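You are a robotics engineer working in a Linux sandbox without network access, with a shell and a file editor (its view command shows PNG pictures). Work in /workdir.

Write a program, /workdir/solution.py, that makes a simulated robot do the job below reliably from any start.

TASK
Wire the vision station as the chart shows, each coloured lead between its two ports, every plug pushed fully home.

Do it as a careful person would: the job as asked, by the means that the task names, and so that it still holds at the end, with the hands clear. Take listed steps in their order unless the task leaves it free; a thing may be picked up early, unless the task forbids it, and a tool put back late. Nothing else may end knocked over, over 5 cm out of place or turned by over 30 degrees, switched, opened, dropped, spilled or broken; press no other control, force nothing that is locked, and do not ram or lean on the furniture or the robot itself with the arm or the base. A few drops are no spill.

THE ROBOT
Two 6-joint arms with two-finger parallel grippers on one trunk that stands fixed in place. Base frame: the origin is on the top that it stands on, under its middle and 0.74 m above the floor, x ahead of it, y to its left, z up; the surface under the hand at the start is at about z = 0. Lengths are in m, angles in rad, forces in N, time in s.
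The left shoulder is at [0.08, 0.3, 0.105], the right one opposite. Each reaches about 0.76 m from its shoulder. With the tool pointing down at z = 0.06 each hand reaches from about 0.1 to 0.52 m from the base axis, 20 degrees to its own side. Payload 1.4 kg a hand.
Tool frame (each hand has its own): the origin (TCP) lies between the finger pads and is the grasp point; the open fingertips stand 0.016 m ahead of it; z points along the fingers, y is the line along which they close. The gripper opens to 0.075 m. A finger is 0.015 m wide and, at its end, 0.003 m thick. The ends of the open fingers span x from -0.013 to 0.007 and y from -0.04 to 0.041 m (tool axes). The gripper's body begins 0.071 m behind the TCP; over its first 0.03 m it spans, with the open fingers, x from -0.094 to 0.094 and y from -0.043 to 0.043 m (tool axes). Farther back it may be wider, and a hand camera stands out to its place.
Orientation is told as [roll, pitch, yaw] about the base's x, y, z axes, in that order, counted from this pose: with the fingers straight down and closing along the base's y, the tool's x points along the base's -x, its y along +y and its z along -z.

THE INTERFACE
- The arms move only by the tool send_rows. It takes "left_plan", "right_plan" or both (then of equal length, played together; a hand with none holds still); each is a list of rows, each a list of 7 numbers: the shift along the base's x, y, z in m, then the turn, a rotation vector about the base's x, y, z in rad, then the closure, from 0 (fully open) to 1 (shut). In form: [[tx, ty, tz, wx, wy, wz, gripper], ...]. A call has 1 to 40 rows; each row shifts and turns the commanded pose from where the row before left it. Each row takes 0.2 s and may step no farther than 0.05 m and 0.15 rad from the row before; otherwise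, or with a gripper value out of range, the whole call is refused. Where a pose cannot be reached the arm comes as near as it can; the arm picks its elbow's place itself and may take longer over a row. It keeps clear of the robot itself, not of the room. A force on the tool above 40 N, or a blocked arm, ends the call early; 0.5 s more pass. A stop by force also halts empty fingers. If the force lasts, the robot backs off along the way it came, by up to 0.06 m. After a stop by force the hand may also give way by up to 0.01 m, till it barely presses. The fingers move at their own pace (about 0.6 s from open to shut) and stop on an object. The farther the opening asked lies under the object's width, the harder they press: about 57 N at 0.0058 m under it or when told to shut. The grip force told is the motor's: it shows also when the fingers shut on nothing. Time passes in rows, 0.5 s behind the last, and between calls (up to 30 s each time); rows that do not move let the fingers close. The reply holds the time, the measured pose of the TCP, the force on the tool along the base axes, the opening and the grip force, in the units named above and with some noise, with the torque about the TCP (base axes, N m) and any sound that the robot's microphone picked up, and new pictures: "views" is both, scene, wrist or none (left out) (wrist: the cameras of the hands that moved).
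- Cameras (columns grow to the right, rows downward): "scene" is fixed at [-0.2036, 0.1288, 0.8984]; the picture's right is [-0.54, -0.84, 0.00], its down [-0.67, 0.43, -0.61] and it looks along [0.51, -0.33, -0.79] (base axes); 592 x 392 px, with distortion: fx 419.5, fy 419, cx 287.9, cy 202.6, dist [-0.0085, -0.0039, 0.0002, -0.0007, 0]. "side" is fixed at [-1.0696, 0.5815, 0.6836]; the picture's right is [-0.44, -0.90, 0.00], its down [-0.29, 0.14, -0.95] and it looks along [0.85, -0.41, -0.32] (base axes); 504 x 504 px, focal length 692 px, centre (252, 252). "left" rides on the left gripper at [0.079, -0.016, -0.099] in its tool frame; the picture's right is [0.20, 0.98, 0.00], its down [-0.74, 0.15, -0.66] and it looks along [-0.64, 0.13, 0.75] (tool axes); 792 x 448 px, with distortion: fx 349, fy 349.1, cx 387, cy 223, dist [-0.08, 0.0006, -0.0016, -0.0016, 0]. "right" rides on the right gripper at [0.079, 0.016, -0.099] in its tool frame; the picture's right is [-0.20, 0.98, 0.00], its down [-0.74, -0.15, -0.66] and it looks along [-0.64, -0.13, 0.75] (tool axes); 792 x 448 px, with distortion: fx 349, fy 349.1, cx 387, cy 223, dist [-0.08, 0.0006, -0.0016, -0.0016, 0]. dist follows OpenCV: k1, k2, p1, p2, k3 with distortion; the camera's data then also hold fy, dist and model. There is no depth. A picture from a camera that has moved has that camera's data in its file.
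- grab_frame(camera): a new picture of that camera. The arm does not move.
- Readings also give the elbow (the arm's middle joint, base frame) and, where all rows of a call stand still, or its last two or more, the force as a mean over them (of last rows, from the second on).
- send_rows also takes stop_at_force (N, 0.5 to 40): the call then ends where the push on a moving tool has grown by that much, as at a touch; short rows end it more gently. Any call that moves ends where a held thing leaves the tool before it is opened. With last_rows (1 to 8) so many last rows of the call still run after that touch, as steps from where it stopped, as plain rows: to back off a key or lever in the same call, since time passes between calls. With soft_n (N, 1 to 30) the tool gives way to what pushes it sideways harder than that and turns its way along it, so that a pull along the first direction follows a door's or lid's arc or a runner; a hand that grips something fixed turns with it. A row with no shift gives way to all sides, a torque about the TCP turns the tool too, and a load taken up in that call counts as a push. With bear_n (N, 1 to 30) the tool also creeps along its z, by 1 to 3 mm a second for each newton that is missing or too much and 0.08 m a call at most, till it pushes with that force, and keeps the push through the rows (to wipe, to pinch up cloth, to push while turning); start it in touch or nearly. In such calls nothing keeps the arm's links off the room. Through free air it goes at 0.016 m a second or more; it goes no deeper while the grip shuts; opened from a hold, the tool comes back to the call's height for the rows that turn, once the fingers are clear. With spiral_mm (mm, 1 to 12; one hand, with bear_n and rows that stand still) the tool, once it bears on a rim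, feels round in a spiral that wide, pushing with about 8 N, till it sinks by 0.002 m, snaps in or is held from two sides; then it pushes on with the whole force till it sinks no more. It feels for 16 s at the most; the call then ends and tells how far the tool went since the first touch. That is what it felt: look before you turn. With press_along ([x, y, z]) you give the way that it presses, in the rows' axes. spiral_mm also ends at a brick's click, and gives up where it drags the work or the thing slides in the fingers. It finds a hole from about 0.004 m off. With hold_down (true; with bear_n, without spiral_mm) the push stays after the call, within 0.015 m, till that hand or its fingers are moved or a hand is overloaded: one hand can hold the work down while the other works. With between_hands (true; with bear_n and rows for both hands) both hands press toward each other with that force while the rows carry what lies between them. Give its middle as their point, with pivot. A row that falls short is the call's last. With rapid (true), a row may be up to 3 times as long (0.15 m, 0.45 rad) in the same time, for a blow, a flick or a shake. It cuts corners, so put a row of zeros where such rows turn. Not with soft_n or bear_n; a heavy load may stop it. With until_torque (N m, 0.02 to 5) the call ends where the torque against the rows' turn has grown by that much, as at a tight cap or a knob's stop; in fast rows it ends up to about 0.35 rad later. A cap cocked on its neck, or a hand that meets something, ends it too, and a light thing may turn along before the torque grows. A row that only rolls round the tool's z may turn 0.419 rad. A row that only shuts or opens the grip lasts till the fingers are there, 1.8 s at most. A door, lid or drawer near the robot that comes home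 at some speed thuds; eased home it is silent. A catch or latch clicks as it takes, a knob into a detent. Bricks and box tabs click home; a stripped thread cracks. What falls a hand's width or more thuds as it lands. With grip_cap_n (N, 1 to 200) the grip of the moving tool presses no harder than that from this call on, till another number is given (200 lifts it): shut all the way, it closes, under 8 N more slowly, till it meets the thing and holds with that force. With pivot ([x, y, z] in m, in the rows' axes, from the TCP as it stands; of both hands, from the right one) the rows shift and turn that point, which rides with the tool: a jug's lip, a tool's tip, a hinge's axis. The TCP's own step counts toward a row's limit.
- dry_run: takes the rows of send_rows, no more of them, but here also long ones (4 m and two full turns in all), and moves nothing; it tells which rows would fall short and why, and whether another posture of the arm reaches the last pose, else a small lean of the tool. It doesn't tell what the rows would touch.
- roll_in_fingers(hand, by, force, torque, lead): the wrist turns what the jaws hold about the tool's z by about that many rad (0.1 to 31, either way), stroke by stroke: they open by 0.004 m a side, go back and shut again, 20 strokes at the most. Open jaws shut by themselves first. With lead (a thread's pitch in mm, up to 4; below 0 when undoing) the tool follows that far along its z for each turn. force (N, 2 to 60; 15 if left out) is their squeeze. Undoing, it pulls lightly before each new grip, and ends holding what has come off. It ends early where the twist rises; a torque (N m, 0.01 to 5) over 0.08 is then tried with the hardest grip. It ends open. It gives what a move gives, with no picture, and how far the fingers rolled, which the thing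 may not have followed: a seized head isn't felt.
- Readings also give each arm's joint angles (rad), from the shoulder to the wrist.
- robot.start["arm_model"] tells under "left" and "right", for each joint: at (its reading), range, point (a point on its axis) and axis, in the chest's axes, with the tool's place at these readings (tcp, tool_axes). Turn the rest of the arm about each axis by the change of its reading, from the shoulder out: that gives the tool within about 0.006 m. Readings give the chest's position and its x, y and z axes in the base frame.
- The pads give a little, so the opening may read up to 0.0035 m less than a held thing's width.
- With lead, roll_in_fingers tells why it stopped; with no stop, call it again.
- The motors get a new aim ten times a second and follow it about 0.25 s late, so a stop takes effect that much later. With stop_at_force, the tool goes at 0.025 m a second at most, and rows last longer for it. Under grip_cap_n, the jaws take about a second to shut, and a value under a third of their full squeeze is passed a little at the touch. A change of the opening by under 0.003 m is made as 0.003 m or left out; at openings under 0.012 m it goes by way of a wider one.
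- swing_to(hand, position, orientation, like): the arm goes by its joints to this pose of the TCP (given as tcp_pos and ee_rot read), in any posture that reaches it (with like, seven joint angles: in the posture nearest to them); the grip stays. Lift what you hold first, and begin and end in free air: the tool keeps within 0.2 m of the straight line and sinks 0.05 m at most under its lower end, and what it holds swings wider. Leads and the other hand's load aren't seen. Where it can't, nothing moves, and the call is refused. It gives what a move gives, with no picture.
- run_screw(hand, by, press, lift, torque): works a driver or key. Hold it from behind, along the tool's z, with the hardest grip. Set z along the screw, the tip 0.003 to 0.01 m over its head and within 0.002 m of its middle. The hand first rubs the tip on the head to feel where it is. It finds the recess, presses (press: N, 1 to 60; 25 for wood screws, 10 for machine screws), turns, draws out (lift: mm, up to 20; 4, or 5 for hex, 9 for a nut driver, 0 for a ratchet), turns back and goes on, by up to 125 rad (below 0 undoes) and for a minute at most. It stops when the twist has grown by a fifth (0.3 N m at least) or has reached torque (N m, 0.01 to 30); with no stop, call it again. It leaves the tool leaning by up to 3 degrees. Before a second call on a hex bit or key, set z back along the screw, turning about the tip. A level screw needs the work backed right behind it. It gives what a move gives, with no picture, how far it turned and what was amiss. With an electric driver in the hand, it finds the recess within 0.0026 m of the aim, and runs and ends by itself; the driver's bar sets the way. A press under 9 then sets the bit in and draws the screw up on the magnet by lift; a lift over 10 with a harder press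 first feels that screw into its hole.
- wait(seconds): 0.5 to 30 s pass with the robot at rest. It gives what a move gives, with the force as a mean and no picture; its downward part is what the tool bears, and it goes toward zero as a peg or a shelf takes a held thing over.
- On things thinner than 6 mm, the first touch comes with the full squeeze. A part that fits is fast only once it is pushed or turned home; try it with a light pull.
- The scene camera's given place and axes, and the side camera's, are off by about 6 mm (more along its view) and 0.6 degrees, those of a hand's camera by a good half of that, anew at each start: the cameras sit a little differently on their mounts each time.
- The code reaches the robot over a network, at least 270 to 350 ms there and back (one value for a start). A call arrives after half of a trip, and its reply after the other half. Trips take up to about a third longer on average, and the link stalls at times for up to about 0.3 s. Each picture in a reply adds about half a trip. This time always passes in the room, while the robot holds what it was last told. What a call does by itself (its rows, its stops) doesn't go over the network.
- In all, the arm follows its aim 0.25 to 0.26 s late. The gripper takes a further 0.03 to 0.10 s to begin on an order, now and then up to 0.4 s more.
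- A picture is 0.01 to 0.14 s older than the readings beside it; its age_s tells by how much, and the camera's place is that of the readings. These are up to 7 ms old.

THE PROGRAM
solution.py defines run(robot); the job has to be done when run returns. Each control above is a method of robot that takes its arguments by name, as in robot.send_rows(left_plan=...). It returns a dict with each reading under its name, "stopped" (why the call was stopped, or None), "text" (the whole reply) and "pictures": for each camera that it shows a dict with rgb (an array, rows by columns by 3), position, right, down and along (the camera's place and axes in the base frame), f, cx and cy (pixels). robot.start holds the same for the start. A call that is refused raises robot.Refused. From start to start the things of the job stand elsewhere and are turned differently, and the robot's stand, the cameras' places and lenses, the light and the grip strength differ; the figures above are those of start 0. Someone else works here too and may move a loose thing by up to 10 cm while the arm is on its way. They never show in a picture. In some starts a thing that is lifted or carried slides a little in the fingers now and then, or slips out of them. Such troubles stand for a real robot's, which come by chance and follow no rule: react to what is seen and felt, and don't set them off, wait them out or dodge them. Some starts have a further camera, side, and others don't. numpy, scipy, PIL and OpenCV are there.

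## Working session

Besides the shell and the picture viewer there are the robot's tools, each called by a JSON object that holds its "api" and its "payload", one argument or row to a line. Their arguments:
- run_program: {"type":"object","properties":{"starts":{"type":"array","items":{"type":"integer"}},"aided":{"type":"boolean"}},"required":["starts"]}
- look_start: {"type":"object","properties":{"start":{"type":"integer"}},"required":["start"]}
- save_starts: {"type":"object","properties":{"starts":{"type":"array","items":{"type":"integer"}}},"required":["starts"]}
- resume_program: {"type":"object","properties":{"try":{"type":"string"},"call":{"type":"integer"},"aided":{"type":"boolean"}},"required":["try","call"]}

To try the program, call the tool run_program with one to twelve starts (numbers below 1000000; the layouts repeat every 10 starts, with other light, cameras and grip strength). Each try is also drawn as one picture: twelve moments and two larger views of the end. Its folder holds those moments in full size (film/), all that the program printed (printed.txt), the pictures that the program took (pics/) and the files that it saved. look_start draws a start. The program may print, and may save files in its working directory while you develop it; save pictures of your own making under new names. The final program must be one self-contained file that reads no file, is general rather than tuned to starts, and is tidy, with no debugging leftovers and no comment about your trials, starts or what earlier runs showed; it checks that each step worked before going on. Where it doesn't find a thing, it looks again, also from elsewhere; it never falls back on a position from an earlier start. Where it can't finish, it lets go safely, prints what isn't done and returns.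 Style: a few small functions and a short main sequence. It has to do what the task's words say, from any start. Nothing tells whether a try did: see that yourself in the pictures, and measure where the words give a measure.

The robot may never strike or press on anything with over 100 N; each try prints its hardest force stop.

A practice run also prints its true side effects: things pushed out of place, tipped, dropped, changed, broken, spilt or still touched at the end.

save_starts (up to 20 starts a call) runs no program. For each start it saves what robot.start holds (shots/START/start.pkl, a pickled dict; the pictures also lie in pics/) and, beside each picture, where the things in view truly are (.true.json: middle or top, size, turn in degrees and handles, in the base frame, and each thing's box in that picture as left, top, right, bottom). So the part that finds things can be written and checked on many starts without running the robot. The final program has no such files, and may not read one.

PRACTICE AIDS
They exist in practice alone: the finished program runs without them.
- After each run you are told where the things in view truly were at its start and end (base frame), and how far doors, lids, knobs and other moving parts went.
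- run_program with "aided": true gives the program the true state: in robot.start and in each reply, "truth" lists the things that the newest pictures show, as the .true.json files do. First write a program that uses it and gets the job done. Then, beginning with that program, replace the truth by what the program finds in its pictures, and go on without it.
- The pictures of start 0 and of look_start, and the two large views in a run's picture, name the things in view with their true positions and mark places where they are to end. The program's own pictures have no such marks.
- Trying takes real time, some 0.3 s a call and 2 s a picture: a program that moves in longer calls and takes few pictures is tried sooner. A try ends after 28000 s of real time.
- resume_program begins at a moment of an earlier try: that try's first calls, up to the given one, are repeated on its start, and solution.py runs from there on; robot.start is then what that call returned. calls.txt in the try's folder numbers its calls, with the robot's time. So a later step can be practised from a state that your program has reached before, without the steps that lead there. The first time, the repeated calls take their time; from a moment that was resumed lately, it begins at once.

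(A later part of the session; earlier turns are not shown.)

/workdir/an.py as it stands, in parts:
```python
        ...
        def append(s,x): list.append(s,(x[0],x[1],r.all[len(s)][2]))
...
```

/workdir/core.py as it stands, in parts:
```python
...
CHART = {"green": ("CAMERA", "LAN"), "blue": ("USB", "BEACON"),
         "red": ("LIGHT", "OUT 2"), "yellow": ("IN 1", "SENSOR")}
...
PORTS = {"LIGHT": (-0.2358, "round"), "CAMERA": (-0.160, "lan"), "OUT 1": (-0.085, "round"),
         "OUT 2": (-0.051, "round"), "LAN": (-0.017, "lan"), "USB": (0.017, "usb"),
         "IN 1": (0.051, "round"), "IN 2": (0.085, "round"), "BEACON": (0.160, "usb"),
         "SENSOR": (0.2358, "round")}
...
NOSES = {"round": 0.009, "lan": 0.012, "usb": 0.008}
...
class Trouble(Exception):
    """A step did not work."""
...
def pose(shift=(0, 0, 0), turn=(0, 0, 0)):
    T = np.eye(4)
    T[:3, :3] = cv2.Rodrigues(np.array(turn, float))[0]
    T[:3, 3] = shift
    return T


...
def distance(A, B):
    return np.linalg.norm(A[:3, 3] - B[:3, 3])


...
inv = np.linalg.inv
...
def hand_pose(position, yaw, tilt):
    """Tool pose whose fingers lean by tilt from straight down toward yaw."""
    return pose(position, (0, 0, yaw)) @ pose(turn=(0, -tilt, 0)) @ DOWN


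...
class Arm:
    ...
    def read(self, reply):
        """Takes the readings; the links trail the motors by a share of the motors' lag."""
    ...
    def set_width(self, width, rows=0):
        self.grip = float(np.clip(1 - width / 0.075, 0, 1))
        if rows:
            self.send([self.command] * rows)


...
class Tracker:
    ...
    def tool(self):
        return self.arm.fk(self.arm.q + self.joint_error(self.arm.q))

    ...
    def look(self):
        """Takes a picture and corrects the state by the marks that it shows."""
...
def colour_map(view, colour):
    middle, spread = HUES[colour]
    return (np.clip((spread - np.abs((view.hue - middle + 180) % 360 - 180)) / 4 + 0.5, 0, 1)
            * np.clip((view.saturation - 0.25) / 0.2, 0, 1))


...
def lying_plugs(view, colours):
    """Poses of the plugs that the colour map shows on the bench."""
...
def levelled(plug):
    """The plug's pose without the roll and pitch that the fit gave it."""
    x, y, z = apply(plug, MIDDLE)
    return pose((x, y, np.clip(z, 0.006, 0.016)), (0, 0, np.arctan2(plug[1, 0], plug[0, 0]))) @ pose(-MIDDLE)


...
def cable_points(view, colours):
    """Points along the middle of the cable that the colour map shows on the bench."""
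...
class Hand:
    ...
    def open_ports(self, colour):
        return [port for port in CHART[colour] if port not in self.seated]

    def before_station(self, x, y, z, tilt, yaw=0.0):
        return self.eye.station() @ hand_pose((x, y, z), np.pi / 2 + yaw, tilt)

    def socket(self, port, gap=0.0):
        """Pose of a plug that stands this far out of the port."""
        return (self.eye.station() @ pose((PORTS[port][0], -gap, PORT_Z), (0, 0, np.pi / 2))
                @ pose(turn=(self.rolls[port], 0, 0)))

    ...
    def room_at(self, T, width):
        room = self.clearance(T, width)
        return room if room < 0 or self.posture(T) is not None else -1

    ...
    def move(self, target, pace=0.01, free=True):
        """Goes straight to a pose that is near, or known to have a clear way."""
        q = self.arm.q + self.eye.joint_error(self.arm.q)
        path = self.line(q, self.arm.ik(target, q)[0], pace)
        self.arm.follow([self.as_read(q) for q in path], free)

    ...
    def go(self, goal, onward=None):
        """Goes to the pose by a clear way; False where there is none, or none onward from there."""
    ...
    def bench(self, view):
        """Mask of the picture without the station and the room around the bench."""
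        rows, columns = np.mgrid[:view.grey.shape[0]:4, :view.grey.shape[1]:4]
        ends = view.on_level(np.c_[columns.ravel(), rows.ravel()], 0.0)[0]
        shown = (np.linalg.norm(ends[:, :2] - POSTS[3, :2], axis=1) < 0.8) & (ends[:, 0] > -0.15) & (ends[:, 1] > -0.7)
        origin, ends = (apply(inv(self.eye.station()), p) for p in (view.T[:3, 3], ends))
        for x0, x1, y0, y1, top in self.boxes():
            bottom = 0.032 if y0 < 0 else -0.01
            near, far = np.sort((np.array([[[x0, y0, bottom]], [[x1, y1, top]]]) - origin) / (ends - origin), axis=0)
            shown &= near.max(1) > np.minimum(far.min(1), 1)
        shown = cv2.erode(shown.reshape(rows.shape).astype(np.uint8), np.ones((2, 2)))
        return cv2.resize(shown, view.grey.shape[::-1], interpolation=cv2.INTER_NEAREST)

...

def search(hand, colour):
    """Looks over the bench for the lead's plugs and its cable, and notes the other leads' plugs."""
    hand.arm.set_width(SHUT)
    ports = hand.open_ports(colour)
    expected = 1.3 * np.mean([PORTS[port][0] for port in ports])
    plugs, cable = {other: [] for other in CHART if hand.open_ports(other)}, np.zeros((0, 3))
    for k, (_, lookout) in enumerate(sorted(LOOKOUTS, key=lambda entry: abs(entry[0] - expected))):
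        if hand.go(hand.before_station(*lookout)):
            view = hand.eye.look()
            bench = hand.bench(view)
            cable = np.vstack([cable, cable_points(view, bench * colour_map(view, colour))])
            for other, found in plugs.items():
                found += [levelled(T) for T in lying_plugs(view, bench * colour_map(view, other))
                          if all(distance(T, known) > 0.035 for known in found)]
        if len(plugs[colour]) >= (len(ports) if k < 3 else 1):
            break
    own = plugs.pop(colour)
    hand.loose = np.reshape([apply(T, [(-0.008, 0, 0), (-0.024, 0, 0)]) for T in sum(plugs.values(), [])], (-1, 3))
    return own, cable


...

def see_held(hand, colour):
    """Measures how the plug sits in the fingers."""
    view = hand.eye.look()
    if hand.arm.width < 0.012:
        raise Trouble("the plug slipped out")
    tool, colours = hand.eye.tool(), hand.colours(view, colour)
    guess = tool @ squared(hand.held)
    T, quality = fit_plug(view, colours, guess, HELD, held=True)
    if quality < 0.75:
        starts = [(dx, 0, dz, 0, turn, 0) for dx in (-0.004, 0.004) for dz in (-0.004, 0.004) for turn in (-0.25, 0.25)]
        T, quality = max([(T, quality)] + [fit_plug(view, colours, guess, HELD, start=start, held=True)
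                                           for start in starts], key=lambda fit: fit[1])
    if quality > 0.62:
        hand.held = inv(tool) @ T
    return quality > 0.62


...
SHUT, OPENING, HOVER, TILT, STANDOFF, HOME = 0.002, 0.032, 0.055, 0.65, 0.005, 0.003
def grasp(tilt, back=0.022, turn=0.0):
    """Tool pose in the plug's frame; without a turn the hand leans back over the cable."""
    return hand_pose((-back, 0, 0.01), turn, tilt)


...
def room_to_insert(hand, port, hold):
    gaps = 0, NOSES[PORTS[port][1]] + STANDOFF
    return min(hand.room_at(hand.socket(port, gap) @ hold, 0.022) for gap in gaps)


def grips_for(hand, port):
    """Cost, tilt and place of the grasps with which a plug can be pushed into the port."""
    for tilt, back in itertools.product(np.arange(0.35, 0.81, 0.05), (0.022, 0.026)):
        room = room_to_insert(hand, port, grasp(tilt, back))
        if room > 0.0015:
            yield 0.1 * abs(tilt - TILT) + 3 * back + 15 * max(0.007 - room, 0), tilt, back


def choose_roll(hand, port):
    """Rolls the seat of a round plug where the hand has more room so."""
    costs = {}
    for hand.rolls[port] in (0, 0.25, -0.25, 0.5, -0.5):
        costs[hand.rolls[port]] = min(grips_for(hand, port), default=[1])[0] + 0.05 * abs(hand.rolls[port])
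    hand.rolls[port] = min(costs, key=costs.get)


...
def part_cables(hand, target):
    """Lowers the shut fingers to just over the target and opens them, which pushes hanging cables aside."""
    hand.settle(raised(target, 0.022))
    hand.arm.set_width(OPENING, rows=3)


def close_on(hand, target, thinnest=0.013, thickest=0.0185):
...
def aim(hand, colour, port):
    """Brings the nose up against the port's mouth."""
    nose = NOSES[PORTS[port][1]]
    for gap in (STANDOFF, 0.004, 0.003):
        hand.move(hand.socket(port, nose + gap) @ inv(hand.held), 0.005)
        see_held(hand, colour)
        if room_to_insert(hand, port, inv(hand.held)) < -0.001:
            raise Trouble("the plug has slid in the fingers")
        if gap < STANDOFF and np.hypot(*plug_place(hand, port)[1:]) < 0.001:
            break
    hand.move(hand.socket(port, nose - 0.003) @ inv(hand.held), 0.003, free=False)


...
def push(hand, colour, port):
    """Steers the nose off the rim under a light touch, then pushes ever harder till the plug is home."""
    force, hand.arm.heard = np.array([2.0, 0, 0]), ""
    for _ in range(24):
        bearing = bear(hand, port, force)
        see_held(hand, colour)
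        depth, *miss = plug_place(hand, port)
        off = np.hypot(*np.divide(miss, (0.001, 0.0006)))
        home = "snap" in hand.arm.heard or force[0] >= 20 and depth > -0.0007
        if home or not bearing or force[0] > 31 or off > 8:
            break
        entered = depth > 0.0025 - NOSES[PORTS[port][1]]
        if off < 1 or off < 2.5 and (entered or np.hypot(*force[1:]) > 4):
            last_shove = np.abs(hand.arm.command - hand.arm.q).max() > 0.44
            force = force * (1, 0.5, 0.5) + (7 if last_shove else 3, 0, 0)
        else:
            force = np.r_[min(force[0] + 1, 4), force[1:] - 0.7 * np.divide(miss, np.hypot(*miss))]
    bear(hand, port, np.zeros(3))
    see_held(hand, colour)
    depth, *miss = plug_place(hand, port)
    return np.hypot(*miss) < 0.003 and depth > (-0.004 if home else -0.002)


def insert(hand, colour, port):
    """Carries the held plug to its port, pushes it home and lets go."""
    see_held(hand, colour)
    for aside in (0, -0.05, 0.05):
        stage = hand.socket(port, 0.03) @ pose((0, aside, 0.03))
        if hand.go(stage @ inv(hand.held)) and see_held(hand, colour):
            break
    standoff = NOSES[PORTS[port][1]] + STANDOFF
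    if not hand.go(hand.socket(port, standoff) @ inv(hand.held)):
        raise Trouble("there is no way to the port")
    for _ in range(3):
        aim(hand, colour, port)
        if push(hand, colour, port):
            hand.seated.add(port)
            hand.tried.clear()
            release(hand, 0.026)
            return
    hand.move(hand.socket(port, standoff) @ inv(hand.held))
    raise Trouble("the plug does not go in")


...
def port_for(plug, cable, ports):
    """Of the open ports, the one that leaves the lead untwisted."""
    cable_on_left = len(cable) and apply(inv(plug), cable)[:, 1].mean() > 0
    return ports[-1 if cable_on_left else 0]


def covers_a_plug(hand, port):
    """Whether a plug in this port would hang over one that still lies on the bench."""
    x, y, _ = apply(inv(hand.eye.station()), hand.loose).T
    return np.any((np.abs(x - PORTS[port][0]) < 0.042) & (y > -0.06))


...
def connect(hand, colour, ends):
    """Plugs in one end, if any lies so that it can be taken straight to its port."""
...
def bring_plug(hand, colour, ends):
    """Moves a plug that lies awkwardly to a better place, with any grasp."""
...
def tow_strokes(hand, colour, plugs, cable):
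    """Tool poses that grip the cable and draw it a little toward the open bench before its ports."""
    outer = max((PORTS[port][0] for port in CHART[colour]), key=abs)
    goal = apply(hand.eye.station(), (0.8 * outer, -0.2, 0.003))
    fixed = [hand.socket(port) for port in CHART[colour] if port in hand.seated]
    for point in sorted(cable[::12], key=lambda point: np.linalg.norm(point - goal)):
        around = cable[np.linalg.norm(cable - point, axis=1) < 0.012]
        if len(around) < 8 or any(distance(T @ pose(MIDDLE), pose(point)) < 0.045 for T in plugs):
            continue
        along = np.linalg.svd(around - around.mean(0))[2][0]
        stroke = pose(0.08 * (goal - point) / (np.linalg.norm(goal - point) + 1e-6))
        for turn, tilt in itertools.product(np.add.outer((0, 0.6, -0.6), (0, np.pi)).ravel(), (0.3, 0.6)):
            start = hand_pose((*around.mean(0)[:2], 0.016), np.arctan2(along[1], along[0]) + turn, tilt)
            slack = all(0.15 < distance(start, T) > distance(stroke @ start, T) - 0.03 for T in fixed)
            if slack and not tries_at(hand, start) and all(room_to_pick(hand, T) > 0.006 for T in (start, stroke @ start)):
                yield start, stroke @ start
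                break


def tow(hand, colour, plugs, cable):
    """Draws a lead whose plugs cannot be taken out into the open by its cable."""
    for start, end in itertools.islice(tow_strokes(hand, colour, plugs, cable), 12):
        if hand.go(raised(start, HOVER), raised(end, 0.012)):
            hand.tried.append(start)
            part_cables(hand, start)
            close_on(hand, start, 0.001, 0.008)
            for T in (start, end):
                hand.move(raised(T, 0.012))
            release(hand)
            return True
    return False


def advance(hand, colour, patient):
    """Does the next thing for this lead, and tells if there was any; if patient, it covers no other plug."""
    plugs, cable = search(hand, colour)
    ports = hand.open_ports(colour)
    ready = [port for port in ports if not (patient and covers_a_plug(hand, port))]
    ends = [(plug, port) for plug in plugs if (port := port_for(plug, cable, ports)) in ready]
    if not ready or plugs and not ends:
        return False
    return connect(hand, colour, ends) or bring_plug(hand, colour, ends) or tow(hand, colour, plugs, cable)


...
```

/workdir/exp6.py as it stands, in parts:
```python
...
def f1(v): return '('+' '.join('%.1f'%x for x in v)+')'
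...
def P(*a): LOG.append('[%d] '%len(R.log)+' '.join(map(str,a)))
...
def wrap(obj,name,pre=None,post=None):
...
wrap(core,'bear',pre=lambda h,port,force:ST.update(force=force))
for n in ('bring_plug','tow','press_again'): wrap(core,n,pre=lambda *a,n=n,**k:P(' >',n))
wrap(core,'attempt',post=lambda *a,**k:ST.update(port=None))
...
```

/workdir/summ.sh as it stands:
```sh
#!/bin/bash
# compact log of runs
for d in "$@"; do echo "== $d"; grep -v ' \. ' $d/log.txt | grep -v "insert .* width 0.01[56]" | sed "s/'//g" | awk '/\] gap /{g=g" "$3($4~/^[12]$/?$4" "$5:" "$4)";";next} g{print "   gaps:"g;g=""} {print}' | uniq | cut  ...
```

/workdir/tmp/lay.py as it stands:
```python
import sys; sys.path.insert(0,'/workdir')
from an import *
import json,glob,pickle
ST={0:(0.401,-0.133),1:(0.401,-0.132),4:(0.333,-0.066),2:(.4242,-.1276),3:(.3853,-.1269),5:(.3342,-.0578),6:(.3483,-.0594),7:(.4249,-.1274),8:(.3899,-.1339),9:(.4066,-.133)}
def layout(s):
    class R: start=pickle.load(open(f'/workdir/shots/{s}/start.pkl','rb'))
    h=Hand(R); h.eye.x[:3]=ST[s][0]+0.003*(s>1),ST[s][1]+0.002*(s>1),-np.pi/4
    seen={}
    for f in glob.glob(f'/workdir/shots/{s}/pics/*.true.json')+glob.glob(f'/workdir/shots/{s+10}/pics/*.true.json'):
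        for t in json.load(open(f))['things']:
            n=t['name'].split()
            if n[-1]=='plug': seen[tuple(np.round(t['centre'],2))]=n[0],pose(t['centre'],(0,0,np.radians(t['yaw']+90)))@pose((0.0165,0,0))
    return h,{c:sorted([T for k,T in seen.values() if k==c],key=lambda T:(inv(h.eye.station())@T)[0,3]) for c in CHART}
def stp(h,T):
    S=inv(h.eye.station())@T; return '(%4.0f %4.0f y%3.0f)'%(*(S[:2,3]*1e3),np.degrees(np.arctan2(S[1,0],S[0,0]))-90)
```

View /workdir/tmp/m.png

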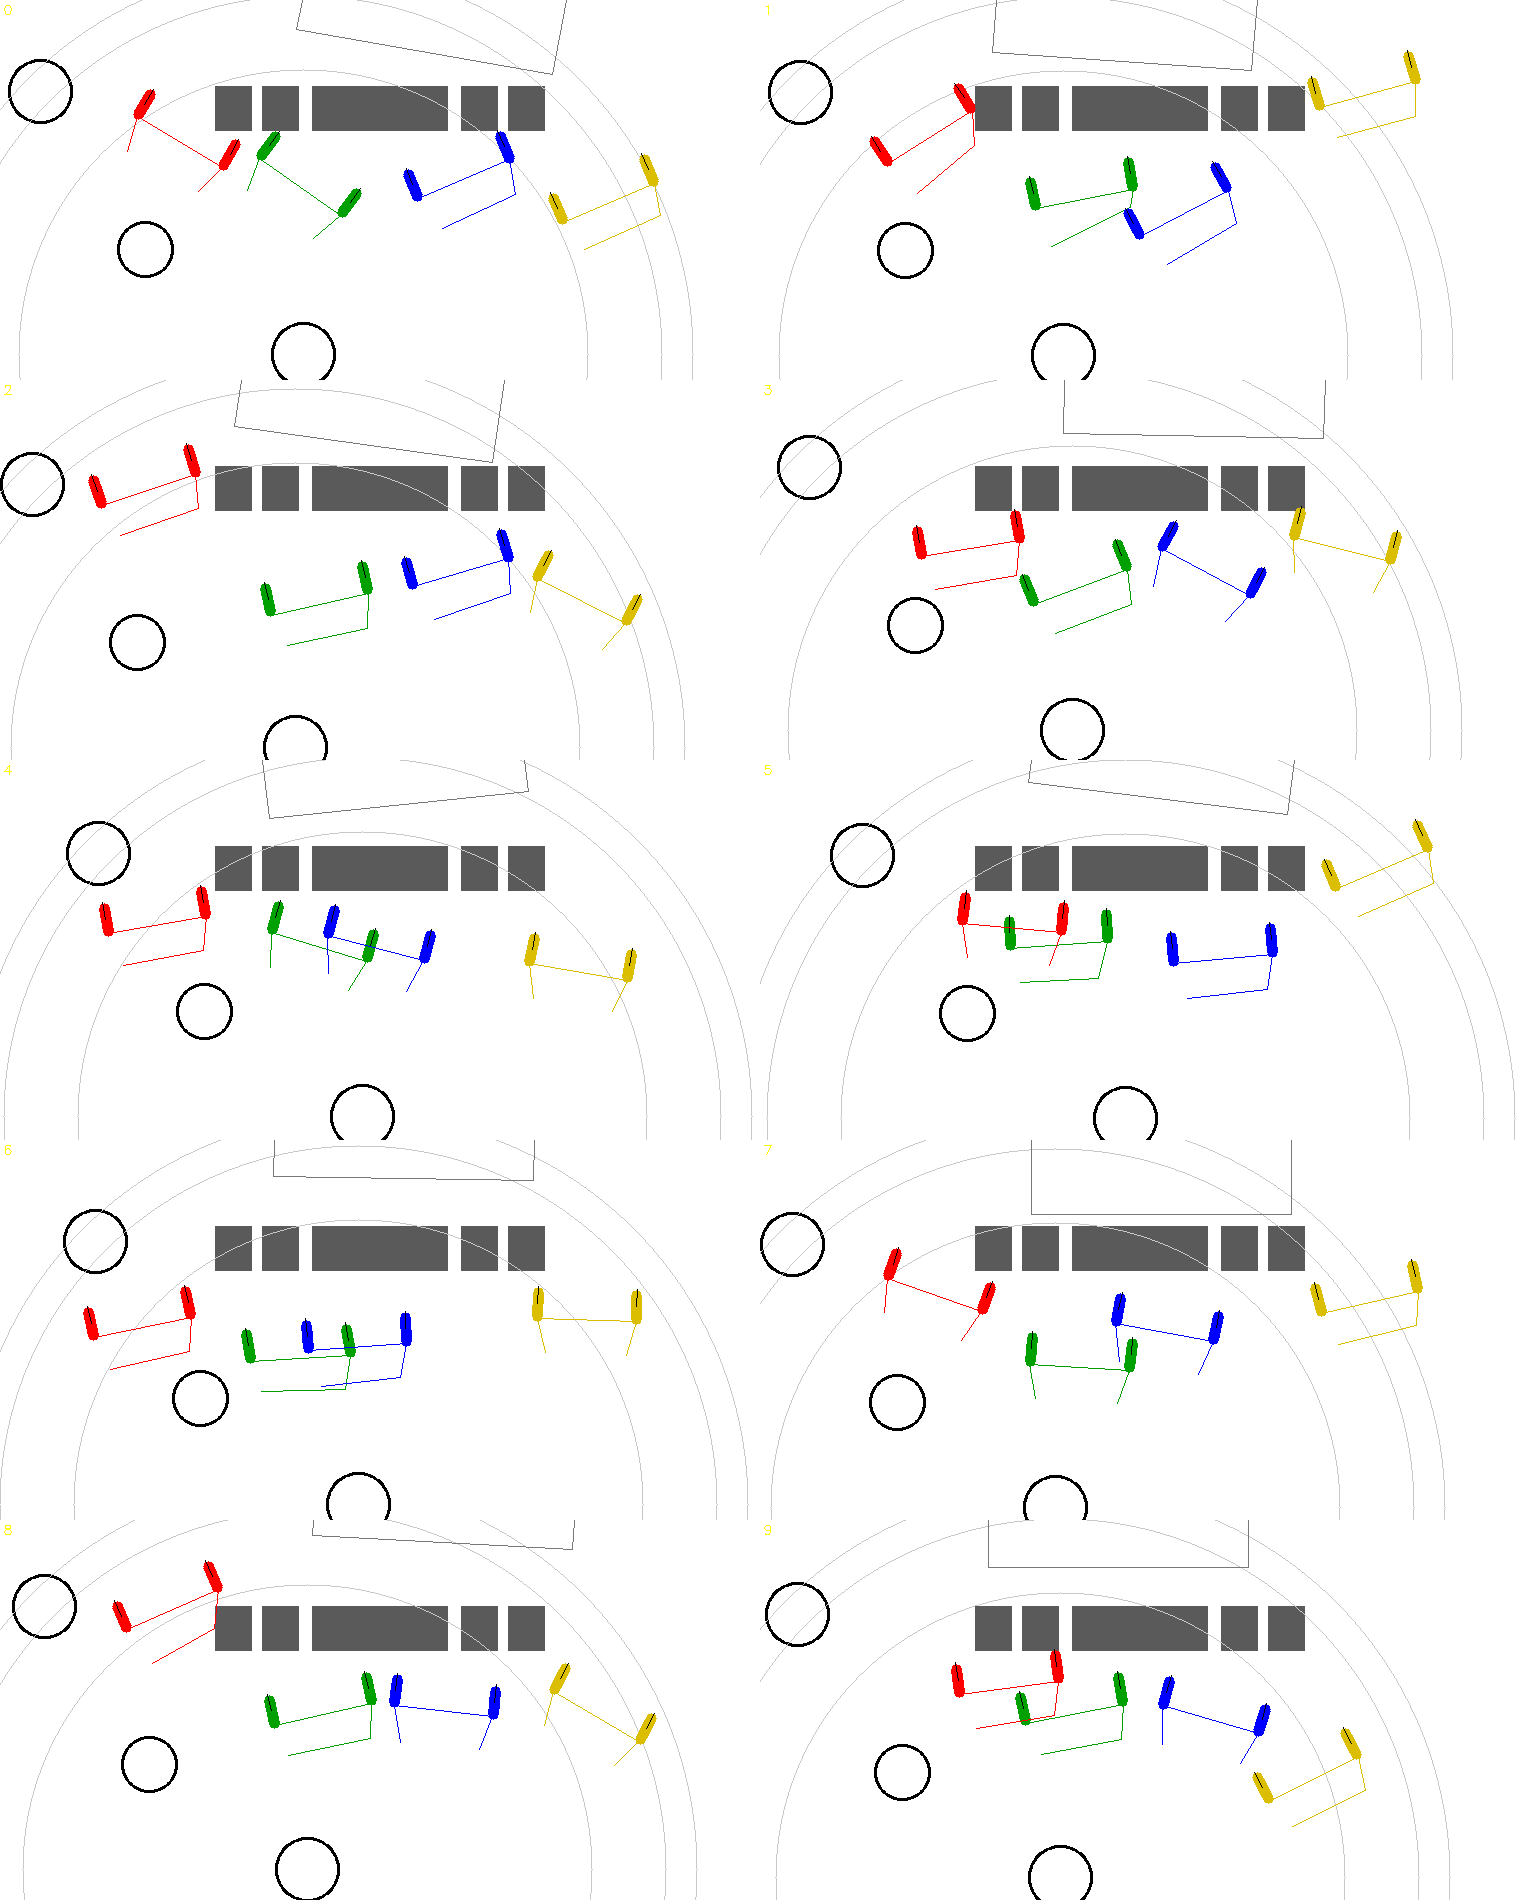

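```bash
cd /workdir && cp core.py tmp/core_018.py && python - <<'E'
import re
s=open('core.py').read()
def rep(a,b):
    global s
    assert s.count(a)==1,(s.count(a),a)
    s=s.replace(a,b)
rep("in (0, 0.25, -0.25, 0.5, -0.5):","in (0, 0.25, -0.25):")
rep('''    for gap in (STANDOFF, 0.004, 0.003):
        hand.move(hand.socket(port, nose + gap) @ inv(hand.held), 0.005)
        see_held(hand, colour)
        if room_to_insert(hand, port, inv(hand.held)) < -0.001:
            raise Trouble("the plug has slid in the fingers")
''','''    for gap in (STANDOFF, 0.004, 0.003):
        if room_to_insert(hand, port, inv(hand.held)) < -0.003:
            raise Trouble("the plug has slid in the fingers")
        hand.move(hand.socket(port, nose + gap) @ inv(hand.held), 0.005)
        see_held(hand, colour)
''')
rep("if off < 1 or off < 2.5 and (entered or np.hypot(*force[1:]) > 4):",
    "if off < (5 if entered else 2.5 if np.hypot(*force[1:]) > 4 else 1):")
rep('''    for aside in (0, -0.05, 0.05):
        stage = hand.socket(port, 0.03) @ pose((0, aside, 0.03))
        if hand.go(stage @ inv(hand.held)) and see_held(hand, colour):
            break
    standoff = NOSES[PORTS[port][1]] + STANDOFF
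    if not hand.go(hand.socket(port, standoff) @ inv(hand.held)):
        raise Trouble("there is no way to the port")
''','''    standoff = NOSES[PORTS[port][1]] + STANDOFF
    stage = max((pose((0, 0, 0.03)) @ hand.socket(port, gap) for gap in (0.03, 0.022, standoff)),
                key=lambda T: min(hand.room_at(T @ inv(hand.held), 0.022), 0.008))
    for aside in (0, -0.05, 0.05):
        if hand.go(stage @ pose((0, aside, 0)) @ inv(hand.held)) and see_held(hand, colour):
            break
    if distance(hand.eye.tool() @ hand.held, stage) > 0.02 and not hand.go(stage @ inv(hand.held)):
        raise Trouble("there is no way to the port")
''')
rep("axis=1) < 0.8) & (ends","axis=1) < 0.7) & (ends")
rep('''    hand.arm.set_width(SHUT)
    ports = hand.open_ports(colour)
    expected''','''    ports = hand.open_ports(colour)
    expected''')
rep('''        if hand.go(hand.before_station(*lookout)):
            view = hand.eye.look()
            bench = hand.bench(view)
            cable = np.vstack([cable, cable_points(view, bench * colour_map(view, colour))])
            for other, found in plugs.items():
                found += [levelled(T) for T in lying_plugs(view, bench * colour_map(view, other))
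                          if all(distance(T, known) > 0.035 for known in found)]
        if len(plugs[colour]) >= (len(ports) if k < 3 else 1):
            break
''','''        hand.arm.set_width(SHUT)
        if hand.go(hand.before_station(*lookout)):
            cable = np.vstack([cable, scan(hand, colour, plugs)])
            if len(plugs[colour]) < len(ports):
                hand.arm.set_width(0.075, rows=3)
                cable = np.vstack([cable, scan(hand, colour, plugs)])
                hand.arm.set_width(SHUT, rows=3)
        if len(plugs[colour]) >= (len(ports) if k < 3 else 1):
            break
''')
rep('''def search(hand, colour):''','''def scan(hand, colour, plugs):
    """Adds the plugs that a new picture shows to those of their colour; returns points of this lead's cable."""
    view = hand.eye.look()
    bench = hand.bench(view)
    for other, found in plugs.items():
        found += [levelled(T) for T in lying_plugs(view, bench * colour_map(view, other))
                  if all(distance(T, known) > 0.035 for known in found)]
    return cable_points(view, bench * colour_map(view, colour))


def search(hand, colour):''')
rep('''def see_held(hand, colour):''','''def onto_cable(hand, colour, T):
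    """The tool pose shifted onto the cable, as that is seen from just above it."""
    cable = scan(hand, colour, {})
    gaps = np.linalg.norm(cable[:, :2] - T[:2, 3], axis=1)
    if gaps.min(initial=1) > 0.03:
        return T
    return pose(np.r_[cable[gaps < gaps.min() + 0.003, :2].mean(0) - T[:2, 3], 0]) @ T


def see_held(hand, colour):''')
rep("start = hand_pose((*around.mean(0)[:2], 0.016),","start = hand_pose((*around.mean(0)[:2], 0.013),")
rep("slack = all(0.15 < distance(start, T) > distance(stroke @ start, T) - 0.03 for T in fixed)",
    "slack = all(distance(stroke @ start, T) < max(0.15, distance(start, T) + 0.03) for T in fixed)")
rep('''            hand.tried.append(start)
            part_cables(hand, start)
            close_on(hand, start, 0.001, 0.008)
            for T in (start, end):
''','''            hand.tried.append(start)
            start = onto_cable(hand, colour, start)
            part_cables(hand, start)
            start = onto_cable(hand, colour, start)
            close_on(hand, start, 0.001, 0.008)
            for T in (start, end):
''')
rep('''    ready = [port for port in ports if not (patient and covers_a_plug(hand, port))]
    ends = [(plug, port) for plug in plugs if (port := port_for(plug, cable, ports)) in ready]
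    if not ready or plugs and not ends:
        return False
    return connect(hand, colour, ends) or bring_plug(hand, colour, ends) or tow(hand, colour, plugs, cable)
''','''    ends = [(plug, port_for(plug, cable, ports)) for plug in plugs]
    leading = [(plug, port) for plug, port in ends if not bunches_up(hand, plug, port, ports)]
    if patient:
        return connect(hand, colour, [(plug, port) for plug, port in leading if not covers_a_plug(hand, port)])
    return (connect(hand, colour, leading) or bring_plug(hand, colour, leading) or tow(hand, colour, plugs, cable)
            or connect(hand, colour, ends) or bring_plug(hand, colour, ends))
''')
rep('''def covers_a_plug(''','''def bunches_up(hand, plug, port, ports):
    """Whether the way to the port runs far toward the lead's other loose plug."""
    to_the_left = (inv(plug) @ hand.socket(port))[1, 3]
    return len(ports) == 2 and (to_the_left if port == ports[1] else -to_the_left) > 0.08


def covers_a_plug(''')
open('core.py','w').write(s)
E
cd tmp && cat > l2.py <<'E'
from lay import *
for s in range(10):
    h,pl=layout(s)
    h.arm.robot=None
    out=[]
    for port in ('LIGHT',):
        choose_roll(h,port)
        c,t,b=min(grips_for(h,port))
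        out.append('%s roll %.2f tilt %.2f back %.0f room %.1f stage '%(port,h.rolls[port],t,b*1e3,1e3*room_to_insert(h,port,grasp(t,b)))+' '.join('%.1f'%(1e3*h.room_at(pose((0,0,.03))@h.socket(port,g)@grasp(t,b),0.022)) for g in (.03,.022,.014)))
    for c in CHART:
        out.append(c[0]+' '+''.join('B' if bunches_up(h,T,p,list(CHART[c])) else '-' for T,p in zip(pl[c],CHART[c])))
    print(s,*out)
E
python l2.py
```

```text
0 LIGHT roll 0.00 tilt 0.65 back 22 room 7.0 stage 37.0 29.0 21.1 g -- b -- r B- y -B
1 LIGHT roll 0.00 tilt 0.65 back 22 room 7.0 stage 37.0 29.0 21.1 g -- b B- r B- y -B
2 LIGHT roll 0.00 tilt 0.65 back 22 room 7.0 stage 37.0 29.0 21.1 g -- b -- r B- y -B
3 LIGHT roll 0.00 tilt 0.65 back 22 room 7.0 stage 37.0 29.0 21.1 g -- b -- r B- y -B
4 LIGHT roll 0.25 tilt 0.50 back 26 room 5.6 stage 16.0 19.8 23.8 g -- b -- r B- y -B
5 LIGHT roll 0.25 tilt 0.50 back 26 room 5.6 stage 14.9 19.6 23.8 g -- b -- r -- y -B
6 LIGHT roll 0.25 tilt 0.65 back 22 room 7.0 stage 13.1 16.6 20.8 g -- b B- r B- y -B
7 LIGHT roll 0.00 tilt 0.65 back 22 room 7.0 stage 37.0 29.0 21.1 g -- b -- r B- y -B
8 LIGHT roll 0.00 tilt 0.65 back 22 room 7.0 stage 37.0 29.0 21.1 g -- b -- r B- y -B
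9 LIGHT roll 0.00 tilt 0.65 back 22 room 7.0 stage 37.0 29.0 21.1 g -- b -- r -- y --
```

```bash
cd /workdir && python - <<'E'
s=open('core.py').read()
def rep(a,b):
    global s
    assert s.count(a)==1,(s.count(a),a)
    s=s.replace(a,b)
rep('''    standoff = NOSES[PORTS[port][1]] + STANDOFF
    stage = max((pose((0, 0, 0.03)) @ hand.socket(port, gap) for gap in (0.03, 0.022, standoff)),
                key=lambda T: min(hand.room_at(T @ inv(hand.held), 0.022), 0.008))
''','''    stage = hand.socket(port, 0.03) @ pose((0, 0, 0.03))
''')
rep("    hand.move(hand.socket(port, standoff) @ inv(hand.held))\n","    hand.move(hand.socket(port, NOSES[PORTS[port][1]] + STANDOFF) @ inv(hand.held))\n")
open('core.py','w').write(s)
s=open('exp6.py').read()
rep("for n in ('bring_plug'","wrap(core,'onto_cable',post=lambda r,h,c,T:P('  onto cable',f1((r-T)[:2,3]*1e3)))\nfor n in ('bring_plug'")
open('exp6.py','w').write(s)
E
python -c "import exp6"
```

```text
(no output)
```

{"api": "run_program", "payload": {
  "starts": [1,2,4,8],
  "aided": true
}}

```text
start 1: the program ran to its end; ended at 759 s after 553 calls; force stops 0; side effects: none; picture: runs/019_start1/film.png
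truly, at the start (base frame, m): green lead middle [0.226, -0.182, 0.004]; green plug middle [0.343, -0.169, 0.008], turned -34.0 degrees; green plug middle [0.21, -0.08, 0.008], turned -34.0 degrees; red lead middle [0.138, 0.053, 0.004]; red plug middle [0.24, 0.107, 0.008], turned -13.0 degrees; red plug middle [0.084, 0.142, 0.008], turned -13.0 degrees; yellow lead middle [0.678, -0.394, 0.004]; yellow plug middle [0.785, -0.369, 0.008], turned -30.0 degrees; blue lead middle [0.344, -0.324, 0.004]; blue plug middle [0.29, -0.229, 0.008], turned -17.0 degrees; blue plug middle [0.443, -0.276, 0.008], turned -17.0 degrees; wiring chart middle [0.529, 0.027, 0.191], turned -49.0 degrees; leaflet middle [0.821, 0.284, 0.133], turned 135.0 degrees
truly, at the end (base frame, m): green lead middle [0.273, -0.123, 0.031]; green plug middle [0.387, -0.127, 0.042], turned -45.0 degrees; green plug middle [0.285, -0.026, 0.042], turned -46.0 degrees; red lead middle [0.242, -0.084, 0.035]; red plug middle [0.361, -0.104, 0.042], turned -45.0 degrees; red plug middle [0.231, 0.026, 0.041], turned -45.0 degrees; yellow lead middle [0.448, -0.289, 0.035]; yellow plug middle [0.433, -0.176, 0.042], turned -44.0 degrees; yellow plug middle [0.563, -0.306, 0.042], turned -45.0 degrees; blue lead middle [0.406, -0.257, 0.031]; blue plug middle [0.409, -0.152, 0.042], turned -45.0 degrees; blue plug middle [0.51, -0.254, 0.042], turned -44.0 degrees; wiring chart middle [0.529, 0.027, 0.191], turned -49.0 degrees; leaflet middle [0.821, 0.284, 0.133], turned 135.0 degrees
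['All four leads are plugged in.'] troubles 0 cpu 43

start 2: the program ran to its end; ended at 577 s after 447 calls; force stops 0; side effects: none; picture: runs/019_start2/film.png
truly, at the start (base frame, m): green lead middle [0.224, -0.207, 0.004]; green plug middle [0.333, -0.186, 0.008], turned -33.0 degrees; green plug middle [0.198, -0.1, 0.008], turned -33.0 degrees; red lead middle [0.164, 0.115, 0.004]; red plug middle [0.269, 0.146, 0.008], turned -27.0 degrees; red plug middle [0.126, 0.218, 0.008], turned -27.0 degrees; yellow lead middle [0.505, -0.475, 0.004]; yellow plug middle [0.55, -0.375, 0.008], turned -72.0 degrees; blue lead middle [0.423, -0.334, 0.004]; blue plug middle [0.389, -0.231, 0.008], turned -29.0 degrees; blue plug middle [0.529, -0.308, 0.008], turned -29.0 degrees; wiring chart middle [0.555, 0.022, 0.191], turned -53.0 degrees; leaflet middle [0.821, 0.284, 0.133], turned 135.0 degrees
truly, at the end (base frame, m): green lead middle [0.28, -0.132, 0.032]; green plug middle [0.386, -0.128, 0.042], turned -44.0 degrees; green plug middle [0.285, -0.026, 0.042], turned -45.0 degrees; red lead middle [0.247, -0.087, 0.036]; red plug middle [0.361, -0.104, 0.042], turned -45.0 degrees; red plug middle [0.231, 0.026, 0.042], turned -46.0 degrees; yellow lead middle [0.449, -0.29, 0.035]; yellow plug middle [0.433, -0.177, 0.042], turned -44.0 degrees; yellow plug middle [0.563, -0.306, 0.042], turned -45.0 degrees; blue lead middle [0.406, -0.257, 0.031]; blue plug middle [0.409, -0.152, 0.042], turned -45.0 degrees; blue plug middle [0.51, -0.254, 0.042], turned -44.0 degrees; wiring chart middle [0.555, 0.022, 0.191], turned -53.0 degrees; leaflet middle [0.821, 0.284, 0.133], turned 135.0 degrees
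['All four leads are plugged in.'] troubles 0 cpu 35

start 4: the program ran to its end; ended at 615 s after 491 calls; force stops 0; side effects: none; picture: runs/019_start4/film.png
truly, at the start (base frame, m): green lead middle [0.16, -0.081, 0.005]; green plug middle [0.265, -0.115, 0.008], turned -61.0 degrees; green plug middle [0.189, 0.026, 0.008], turned -62.0 degrees; red lead middle [0.016, 0.11, 0.004]; red plug middle [0.124, 0.125, 0.008], turned -35.0 degrees; red plug middle [-0.007, 0.217, 0.008], turned -35.0 degrees; yellow lead middle [0.43, -0.411, 0.004]; yellow plug middle [0.445, -0.303, 0.008], turned -55.0 degrees; yellow plug middle [0.538, -0.433, 0.008], turned -55.0 degrees; blue lead middle [0.224, -0.148, 0.004]; blue plug middle [0.248, -0.042, 0.008], turned -60.0 degrees; blue plug middle [0.329, -0.18, 0.008], turned -60.0 degrees; wiring chart middle [0.514, 0.083, 0.191], turned -39.0 degrees; leaflet middle [0.75, 0.354, 0.133], turned 135.0 degrees
truly, at the end (base frame, m): green lead middle [0.224, -0.068, 0.034]; green plug middle [0.316, -0.057, 0.042], turned -44.0 degrees; green plug middle [0.215, 0.044, 0.042], turned -44.0 degrees; red lead middle [0.177, -0.017, 0.037]; red plug middle [0.29, -0.033, 0.042], turned -45.0 degrees; red plug middle [0.16, 0.097, 0.043], turned -45.0 degrees; yellow lead middle [0.379, -0.22, 0.035]; yellow plug middle [0.363, -0.106, 0.042], turned -44.0 degrees; yellow plug middle [0.492, -0.236, 0.042], turned -45.0 degrees; blue lead middle [0.329, -0.163, 0.032]; blue plug middle [0.338, -0.082, 0.042], turned -46.0 degrees; blue plug middle [0.439, -0.183, 0.042], turned -46.0 degrees; wiring chart middle [0.514, 0.083, 0.191], turned -39.0 degrees; leaflet middle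 [0.75, 0.354, 0.133], turned 135.0 degrees
['All four leads are plugged in.'] troubles 1 cpu 37

start 8: the program ran to its end; ended at 589 s after 470 calls; force stops 0; side effects: none; picture: runs/019_start8/film.png
truly, at the start (base frame, m): green lead middle [0.227, -0.185, 0.004]; green plug middle [0.336, -0.163, 0.008], turned -32.0 degrees; green plug middle [0.2, -0.078, 0.008], turned -32.0 degrees; red lead middle [0.177, 0.105, 0.004]; red plug middle [0.286, 0.143, 0.008], turned -22.0 degrees; red plug middle [0.137, 0.201, 0.008], turned -21.0 degrees; yellow lead middle [0.514, -0.467, 0.004]; yellow plug middle [0.566, -0.37, 0.008], turned -75.0 degrees; yellow plug middle [0.607, -0.525, 0.008], turned -75.0 degrees; blue lead middle [0.356, -0.305, 0.004]; blue plug middle [0.365, -0.196, 0.008], turned -52.0 degrees; blue plug middle [0.464, -0.322, 0.008], turned -52.0 degrees; wiring chart middle [0.654, -0.021, 0.191], turned -48.0 degrees; leaflet middle [0.821, 0.284, 0.133], turned 135.0 degrees
truly, at the end (base frame, m): green lead middle [0.281, -0.132, 0.031]; green plug middle [0.386, -0.128, 0.042], turned -44.0 degrees; green plug middle [0.285, -0.026, 0.042], turned -45.0 degrees; red lead middle [0.242, -0.085, 0.035]; red plug middle [0.36, -0.105, 0.042], turned -45.0 degrees; red plug middle [0.231, 0.026, 0.042], turned -45.0 degrees; yellow lead middle [0.449, -0.291, 0.035]; yellow plug middle [0.434, -0.177, 0.042], turned -42.0 degrees; yellow plug middle [0.563, -0.306, 0.042], turned -45.0 degrees; blue lead middle [0.406, -0.257, 0.031]; blue plug middle [0.409, -0.152, 0.042], turned -46.0 degrees; blue plug middle [0.51, -0.254, 0.042], turned -44.0 degrees; wiring chart middle [0.654, -0.021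, 0.191], turned -48.0 degrees; leaflet middle [0.821, 0.284, 0.133], turned 135.0 degrees
['All four leads are plugged in.'] troubles 0 cpu 37
```

```bash
cd /workdir && ./summ.sh runs/019_start1 runs/019_start4 | grep -v "pick (" ; ./summ.sh runs/019_start2 runs/019_start8 | grep -v "pick (\|snap$"
```

```text
== runs/019_start1
[17] search green [CAMERA, LAN] (-180 -90 6 y13) (-19 -58 6 y9) 325 others 2
[52]   PUSH LAN True aimed (-9.1 -0.2 -0.1) end (0.9 -0.1 -0.1) steps 7 light 2 Fmax 17 snap
[57] search green [CAMERA] (-182 -88 6 y24) 135 others 1
[96]   PUSH CAMERA True aimed (-9.7 -0.7 0.7) end (-0.6 0.4 0.3) steps 9 light 5 Fmax 16 snap
[104] search blue [USB, BEACON] (-30 -160 6 y38) (121 -64 6 y28) 468 others 0
[139]   PUSH BEACON True aimed (-8.8 -0.5 -0.1) end (-1.7 -0.1 0.3) steps 7 light 2 Fmax 18 snap
[144] search blue [USB] (-34 -159 6 y61) 348 others 0
[179]   PUSH USB True aimed (-7.5 -0.9 -0.0) end (1.0 -0.2 0.1) steps 7 light 2 Fmax 18 snap
[205] search red [LIGHT, OUT 2] (-435 -24 6 y34) 1843 others 0
[253] search yellow [IN 1, SENSOR] 1650 others 1
[277] search red [LIGHT, OUT 2] (-435 -23 6 y34) 1819 others 0
[277]  > bring_plug
[277]  > tow
[280]   onto cable (-1.1 5.0)
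[283]   onto cable (0.1 0.5)
[283]   cable grip (-300 -83 13 y-253)
[293] search red [LIGHT, OUT 2] (-373 -58 6 y22) (-253 -13 6 y43) 340 others 0
[330]   PUSH OUT 2 True aimed (-8.5 -0.3 -0.9) end (-0.1 0.3 0.2) steps 8 light 3 Fmax 20 snap
[335] search red [LIGHT] (-265 -83 7 y44) 217 others 0
[373]   PUSH LIGHT True aimed (-9.2 0.1 -1.8) end (-1.6 0.3 -0.1) steps 9 light 4 Fmax 22 snap
[423] search yellow [IN 1, SENSOR] 1628 others 0
[423]  > bring_plug
[423]  > tow
[426]   onto cable (-0.7 -1.0)
[429]   onto cable (-0.5 0.8)
[429]   cable grip (328 -24 13 y-76)
[439] search yellow [IN 1, SENSOR] (278 14 6 y-0) (394 79 6 y24) 282 others 0
[478]   PUSH IN 1 True aimed (-8.2 1.3 -0.5) end (1.9 0.1 -0.0) steps 8 light 2 Fmax 24 snap
[483] search yellow [SENSOR] (237 -33 10 y-21) 143 others 0
[525]   PUSH SENSOR True aimed (-8.9 -1.2 -0.1) end (0.8 0.4 -0.1) steps 9 light 4 Fmax 21 snap
   gaps: LIGHT 1.1; CAMERA 1.4; OUT2 0.5; LAN -0.1; USB -0.1; IN1 0.2; BEACON 0.1; SENSOR 1.0;
[553] !! All four leads are plugged in.
== runs/019_start4
[14] roll LIGHT 0.25
[17] search green [CAMERA, LAN] (-5 -76 6 y-18) (-162 -30 6 y-16) 576 others 3
[52]   PUSH LAN True aimed (-9.3 -0.3 -0.6) end (2.2 -0.2 -0.2) steps 7 light 2 Fmax 19 snap
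[57] search green [CAMERA] (-161 -29 7 y-4) 280 others 3
[92]   PUSH CAMERA True aimed (-9.1 -1.2 0.1) end (0.4 0.4 0.4) steps 7 light 3 Fmax 15 snap
[97] search blue [USB, BEACON] (84 -75 6 y-15) (-73 -34 6 y-15) 493 others 2
[130]   PUSH USB True aimed (-6.6 -0.2 0.0) end (2.0 -0.3 -0.1) steps 7 light 2 Fmax 17 snap
[141] search blue [BEACON] (80 -77 8 y-2) 677 others 2
[176]   PUSH BEACON True aimed (-6.4 0.2 0.0) end (1.3 -0.3 0.1) steps 7 light 2 Fmax 17 snap
[181] search red [LIGHT, OUT 2] (-287 -2 6 y11) (-447 -32 6 y11) 423 others 0
[221]   PUSH OUT 2 False aimed (-7.5 -0.7 0.5) end (-7.4 -0.3 1.1) steps 10 light 4 Fmax 25 
[255]   PUSH OUT 2 False aimed (-8.0 -1.9 -0.5) end (-8.0 -0.4 -0.3) steps 13 light 8 Fmax 24 
[289]   PUSH OUT 2 False aimed (-7.9 -1.3 -0.5) end (-8.1 -1.0 -0.4) steps 13 light 7 Fmax 22 
[290] !! advance red: the plug does not go in
[291]   lay down (-280 -30 18 y27)
   gaps: LIGHT inf; OUT2 inf;
[305] search red [LIGHT, OUT 2] (-288 -86 6 y21) (-300 -30 6 y79) 333 others 0
[340]   PUSH OUT 2 True aimed (-8.8 -0.7 -1.8) end (0.0 0.0 0.1) steps 7 light 3 Fmax 18 snap
[345] search red [LIGHT] (-254 -88 6 y42) 188 others 0
[381]   PUSH LIGHT True aimed (-6.9 -0.6 0.7) end (2.4 0.1 -0.5) steps 7 light 2 Fmax 19 snap
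[386] search yellow [IN 1, SENSOR] (254 -80 6 y-10) (415 -107 6 y-10) 380 others 0
[423]   PUSH IN 1 True aimed (-7.0 -1.2 -0.1) end (0.8 -0.0 0.1) steps 7 light 2 Fmax 20 snap
[428] search yellow [SENSOR] (250 -102 6 y-40) 47 others 0
[463]   PUSH SENSOR True aimed (-7.7 -0.5 -0.5) end (2.7 0.5 -0.2) steps 7 light 3 Fmax 15 snap
   gaps: LIGHT -1.5; CAMERA 0.3; OUT2 -0.2; LAN -0.6; USB -0.5; IN1 -0.4; BEACON -0.3; SENSOR 0.3;
[491] !! All four leads are plugged in.
== runs/019_start2
[17] search green [CAMERA, LAN] (-174 -113 6 y14) (-15 -78 6 y12) 223 others 3
[61] search green [CAMERA] (-178 -112 6 y28) 647 others 4
[99]   PUSH CAMERA True aimed (-9.7 -1.1 -0.3) end (1.5 -0.2 -0.3) steps 8 light 2 Fmax 24 
[101]   no route (100 -140 130 y0)
[110] search blue [USB, BEACON] (208 -24 7 y16) (56 -69 6 y15) 672 others 2
[158] search blue [BEACON] (202 -25 8 y-16) 121 others 2
[208] search red [LIGHT, OUT 2] (-451 61 7 y19) (-290 86 6 y-172) 1325 others 1
[208]   no route (100 -140 130 y0)
[211] search yellow [IN 1, SENSOR] (283 -60 7 y-28) (429 -133 6 y-27) 497 others 0
[253] search yellow [SENSOR] (259 -112 7 y-49) 56 others 0
[309] search red [LIGHT, OUT 2] (-450 60 8 y19) (-292 83 6 y-181) 1328 others 0
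[309]  > bring_plug
[309]  > tow
[312]   onto cable (0.3 5.1)
[315]   onto cable (-0.2 -0.4)
[315]   cable grip (-323 -19 13 y-55)
[325] search red [LIGHT, OUT 2] (-396 5 8 y14) (-305 37 6 y39) 396 others 0
[325]  > bring_plug
[325]  > tow
[328]   onto cable (-0.3 -0.4)
[331]   onto cable (0.0 1.1)
[331]   cable grip (-279 -92 13 y-58)
[341] search red [LIGHT, OUT 2] (-350 -52 6 y14) (-249 -25 6 y45) 340 others 0
[384] search red [LIGHT] (-256 -63 6 y35) 235 others 0
   gaps: LIGHT -1.0; CAMERA -0.9; OUT2 -0.7; LAN 0.5; USB -0.4; IN1 -0.3; BEACON 0.0;
[442]   no route (236 -55 110 y0)
   gaps: SENSOR -0.5;
[447] !! All four leads are plugged in.
== runs/019_start8
[17] search green [CAMERA, LAN] (-189 -95 6 y13) (-29 -59 6 y11) 296 others 3
[60] search green [CAMERA] (-178 -89 7 y20) 127 others 2
[103] search blue [USB, BEACON] (18 -61 6 y-6) (178 -81 8 y-8) 504 others 2
[145] search blue [BEACON] (180 -80 7 y-16) 0 others 2
[225] search red [LIGHT, OUT 2] (-436 56 7 y25) (-287 124 6 y21) 1184 others 1
[228] search yellow [IN 1, SENSOR] (432 -126 8 y-31) (295 -43 6 y-30) 406 others 0
[268] search yellow [SENSOR] (255 -108 7 y-44) 53 others 0
[329] search red [LIGHT, OUT 2] (-436 57 7 y25) (-288 124 6 y22) 1246 others 0
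[329]  > bring_plug
[329]  > tow
[332]   onto cable (0.6 2.3)
[335]   onto cable (-0.3 -0.2)
[335]   cable grip (-312 -25 13 y-267)
[345] search red [LIGHT, OUT 2] (-382 11 7 y14) (-316 37 6 y53) 417 others 0
[345]  > bring_plug
[345]  > tow
[348]   onto cable (-0.2 2.4)
[351]   onto cable (-0.5 -0.8)
[351]   cable grip (-278 -96 13 y-239)
[361] search red [LIGHT, OUT 2] (-345 -72 7 y22) (-268 -22 6 y55) 296 others 0
[403] search red [LIGHT] (-249 -82 6 y37) 157 others 0
   gaps: LIGHT -0.1; CAMERA 0.4; OUT2 0.9; LAN 0.5; USB -0.4; IN1 0.6; BEACON -0.2; SENSOR 0.3;
[470] !! All four leads are plugged in.
```

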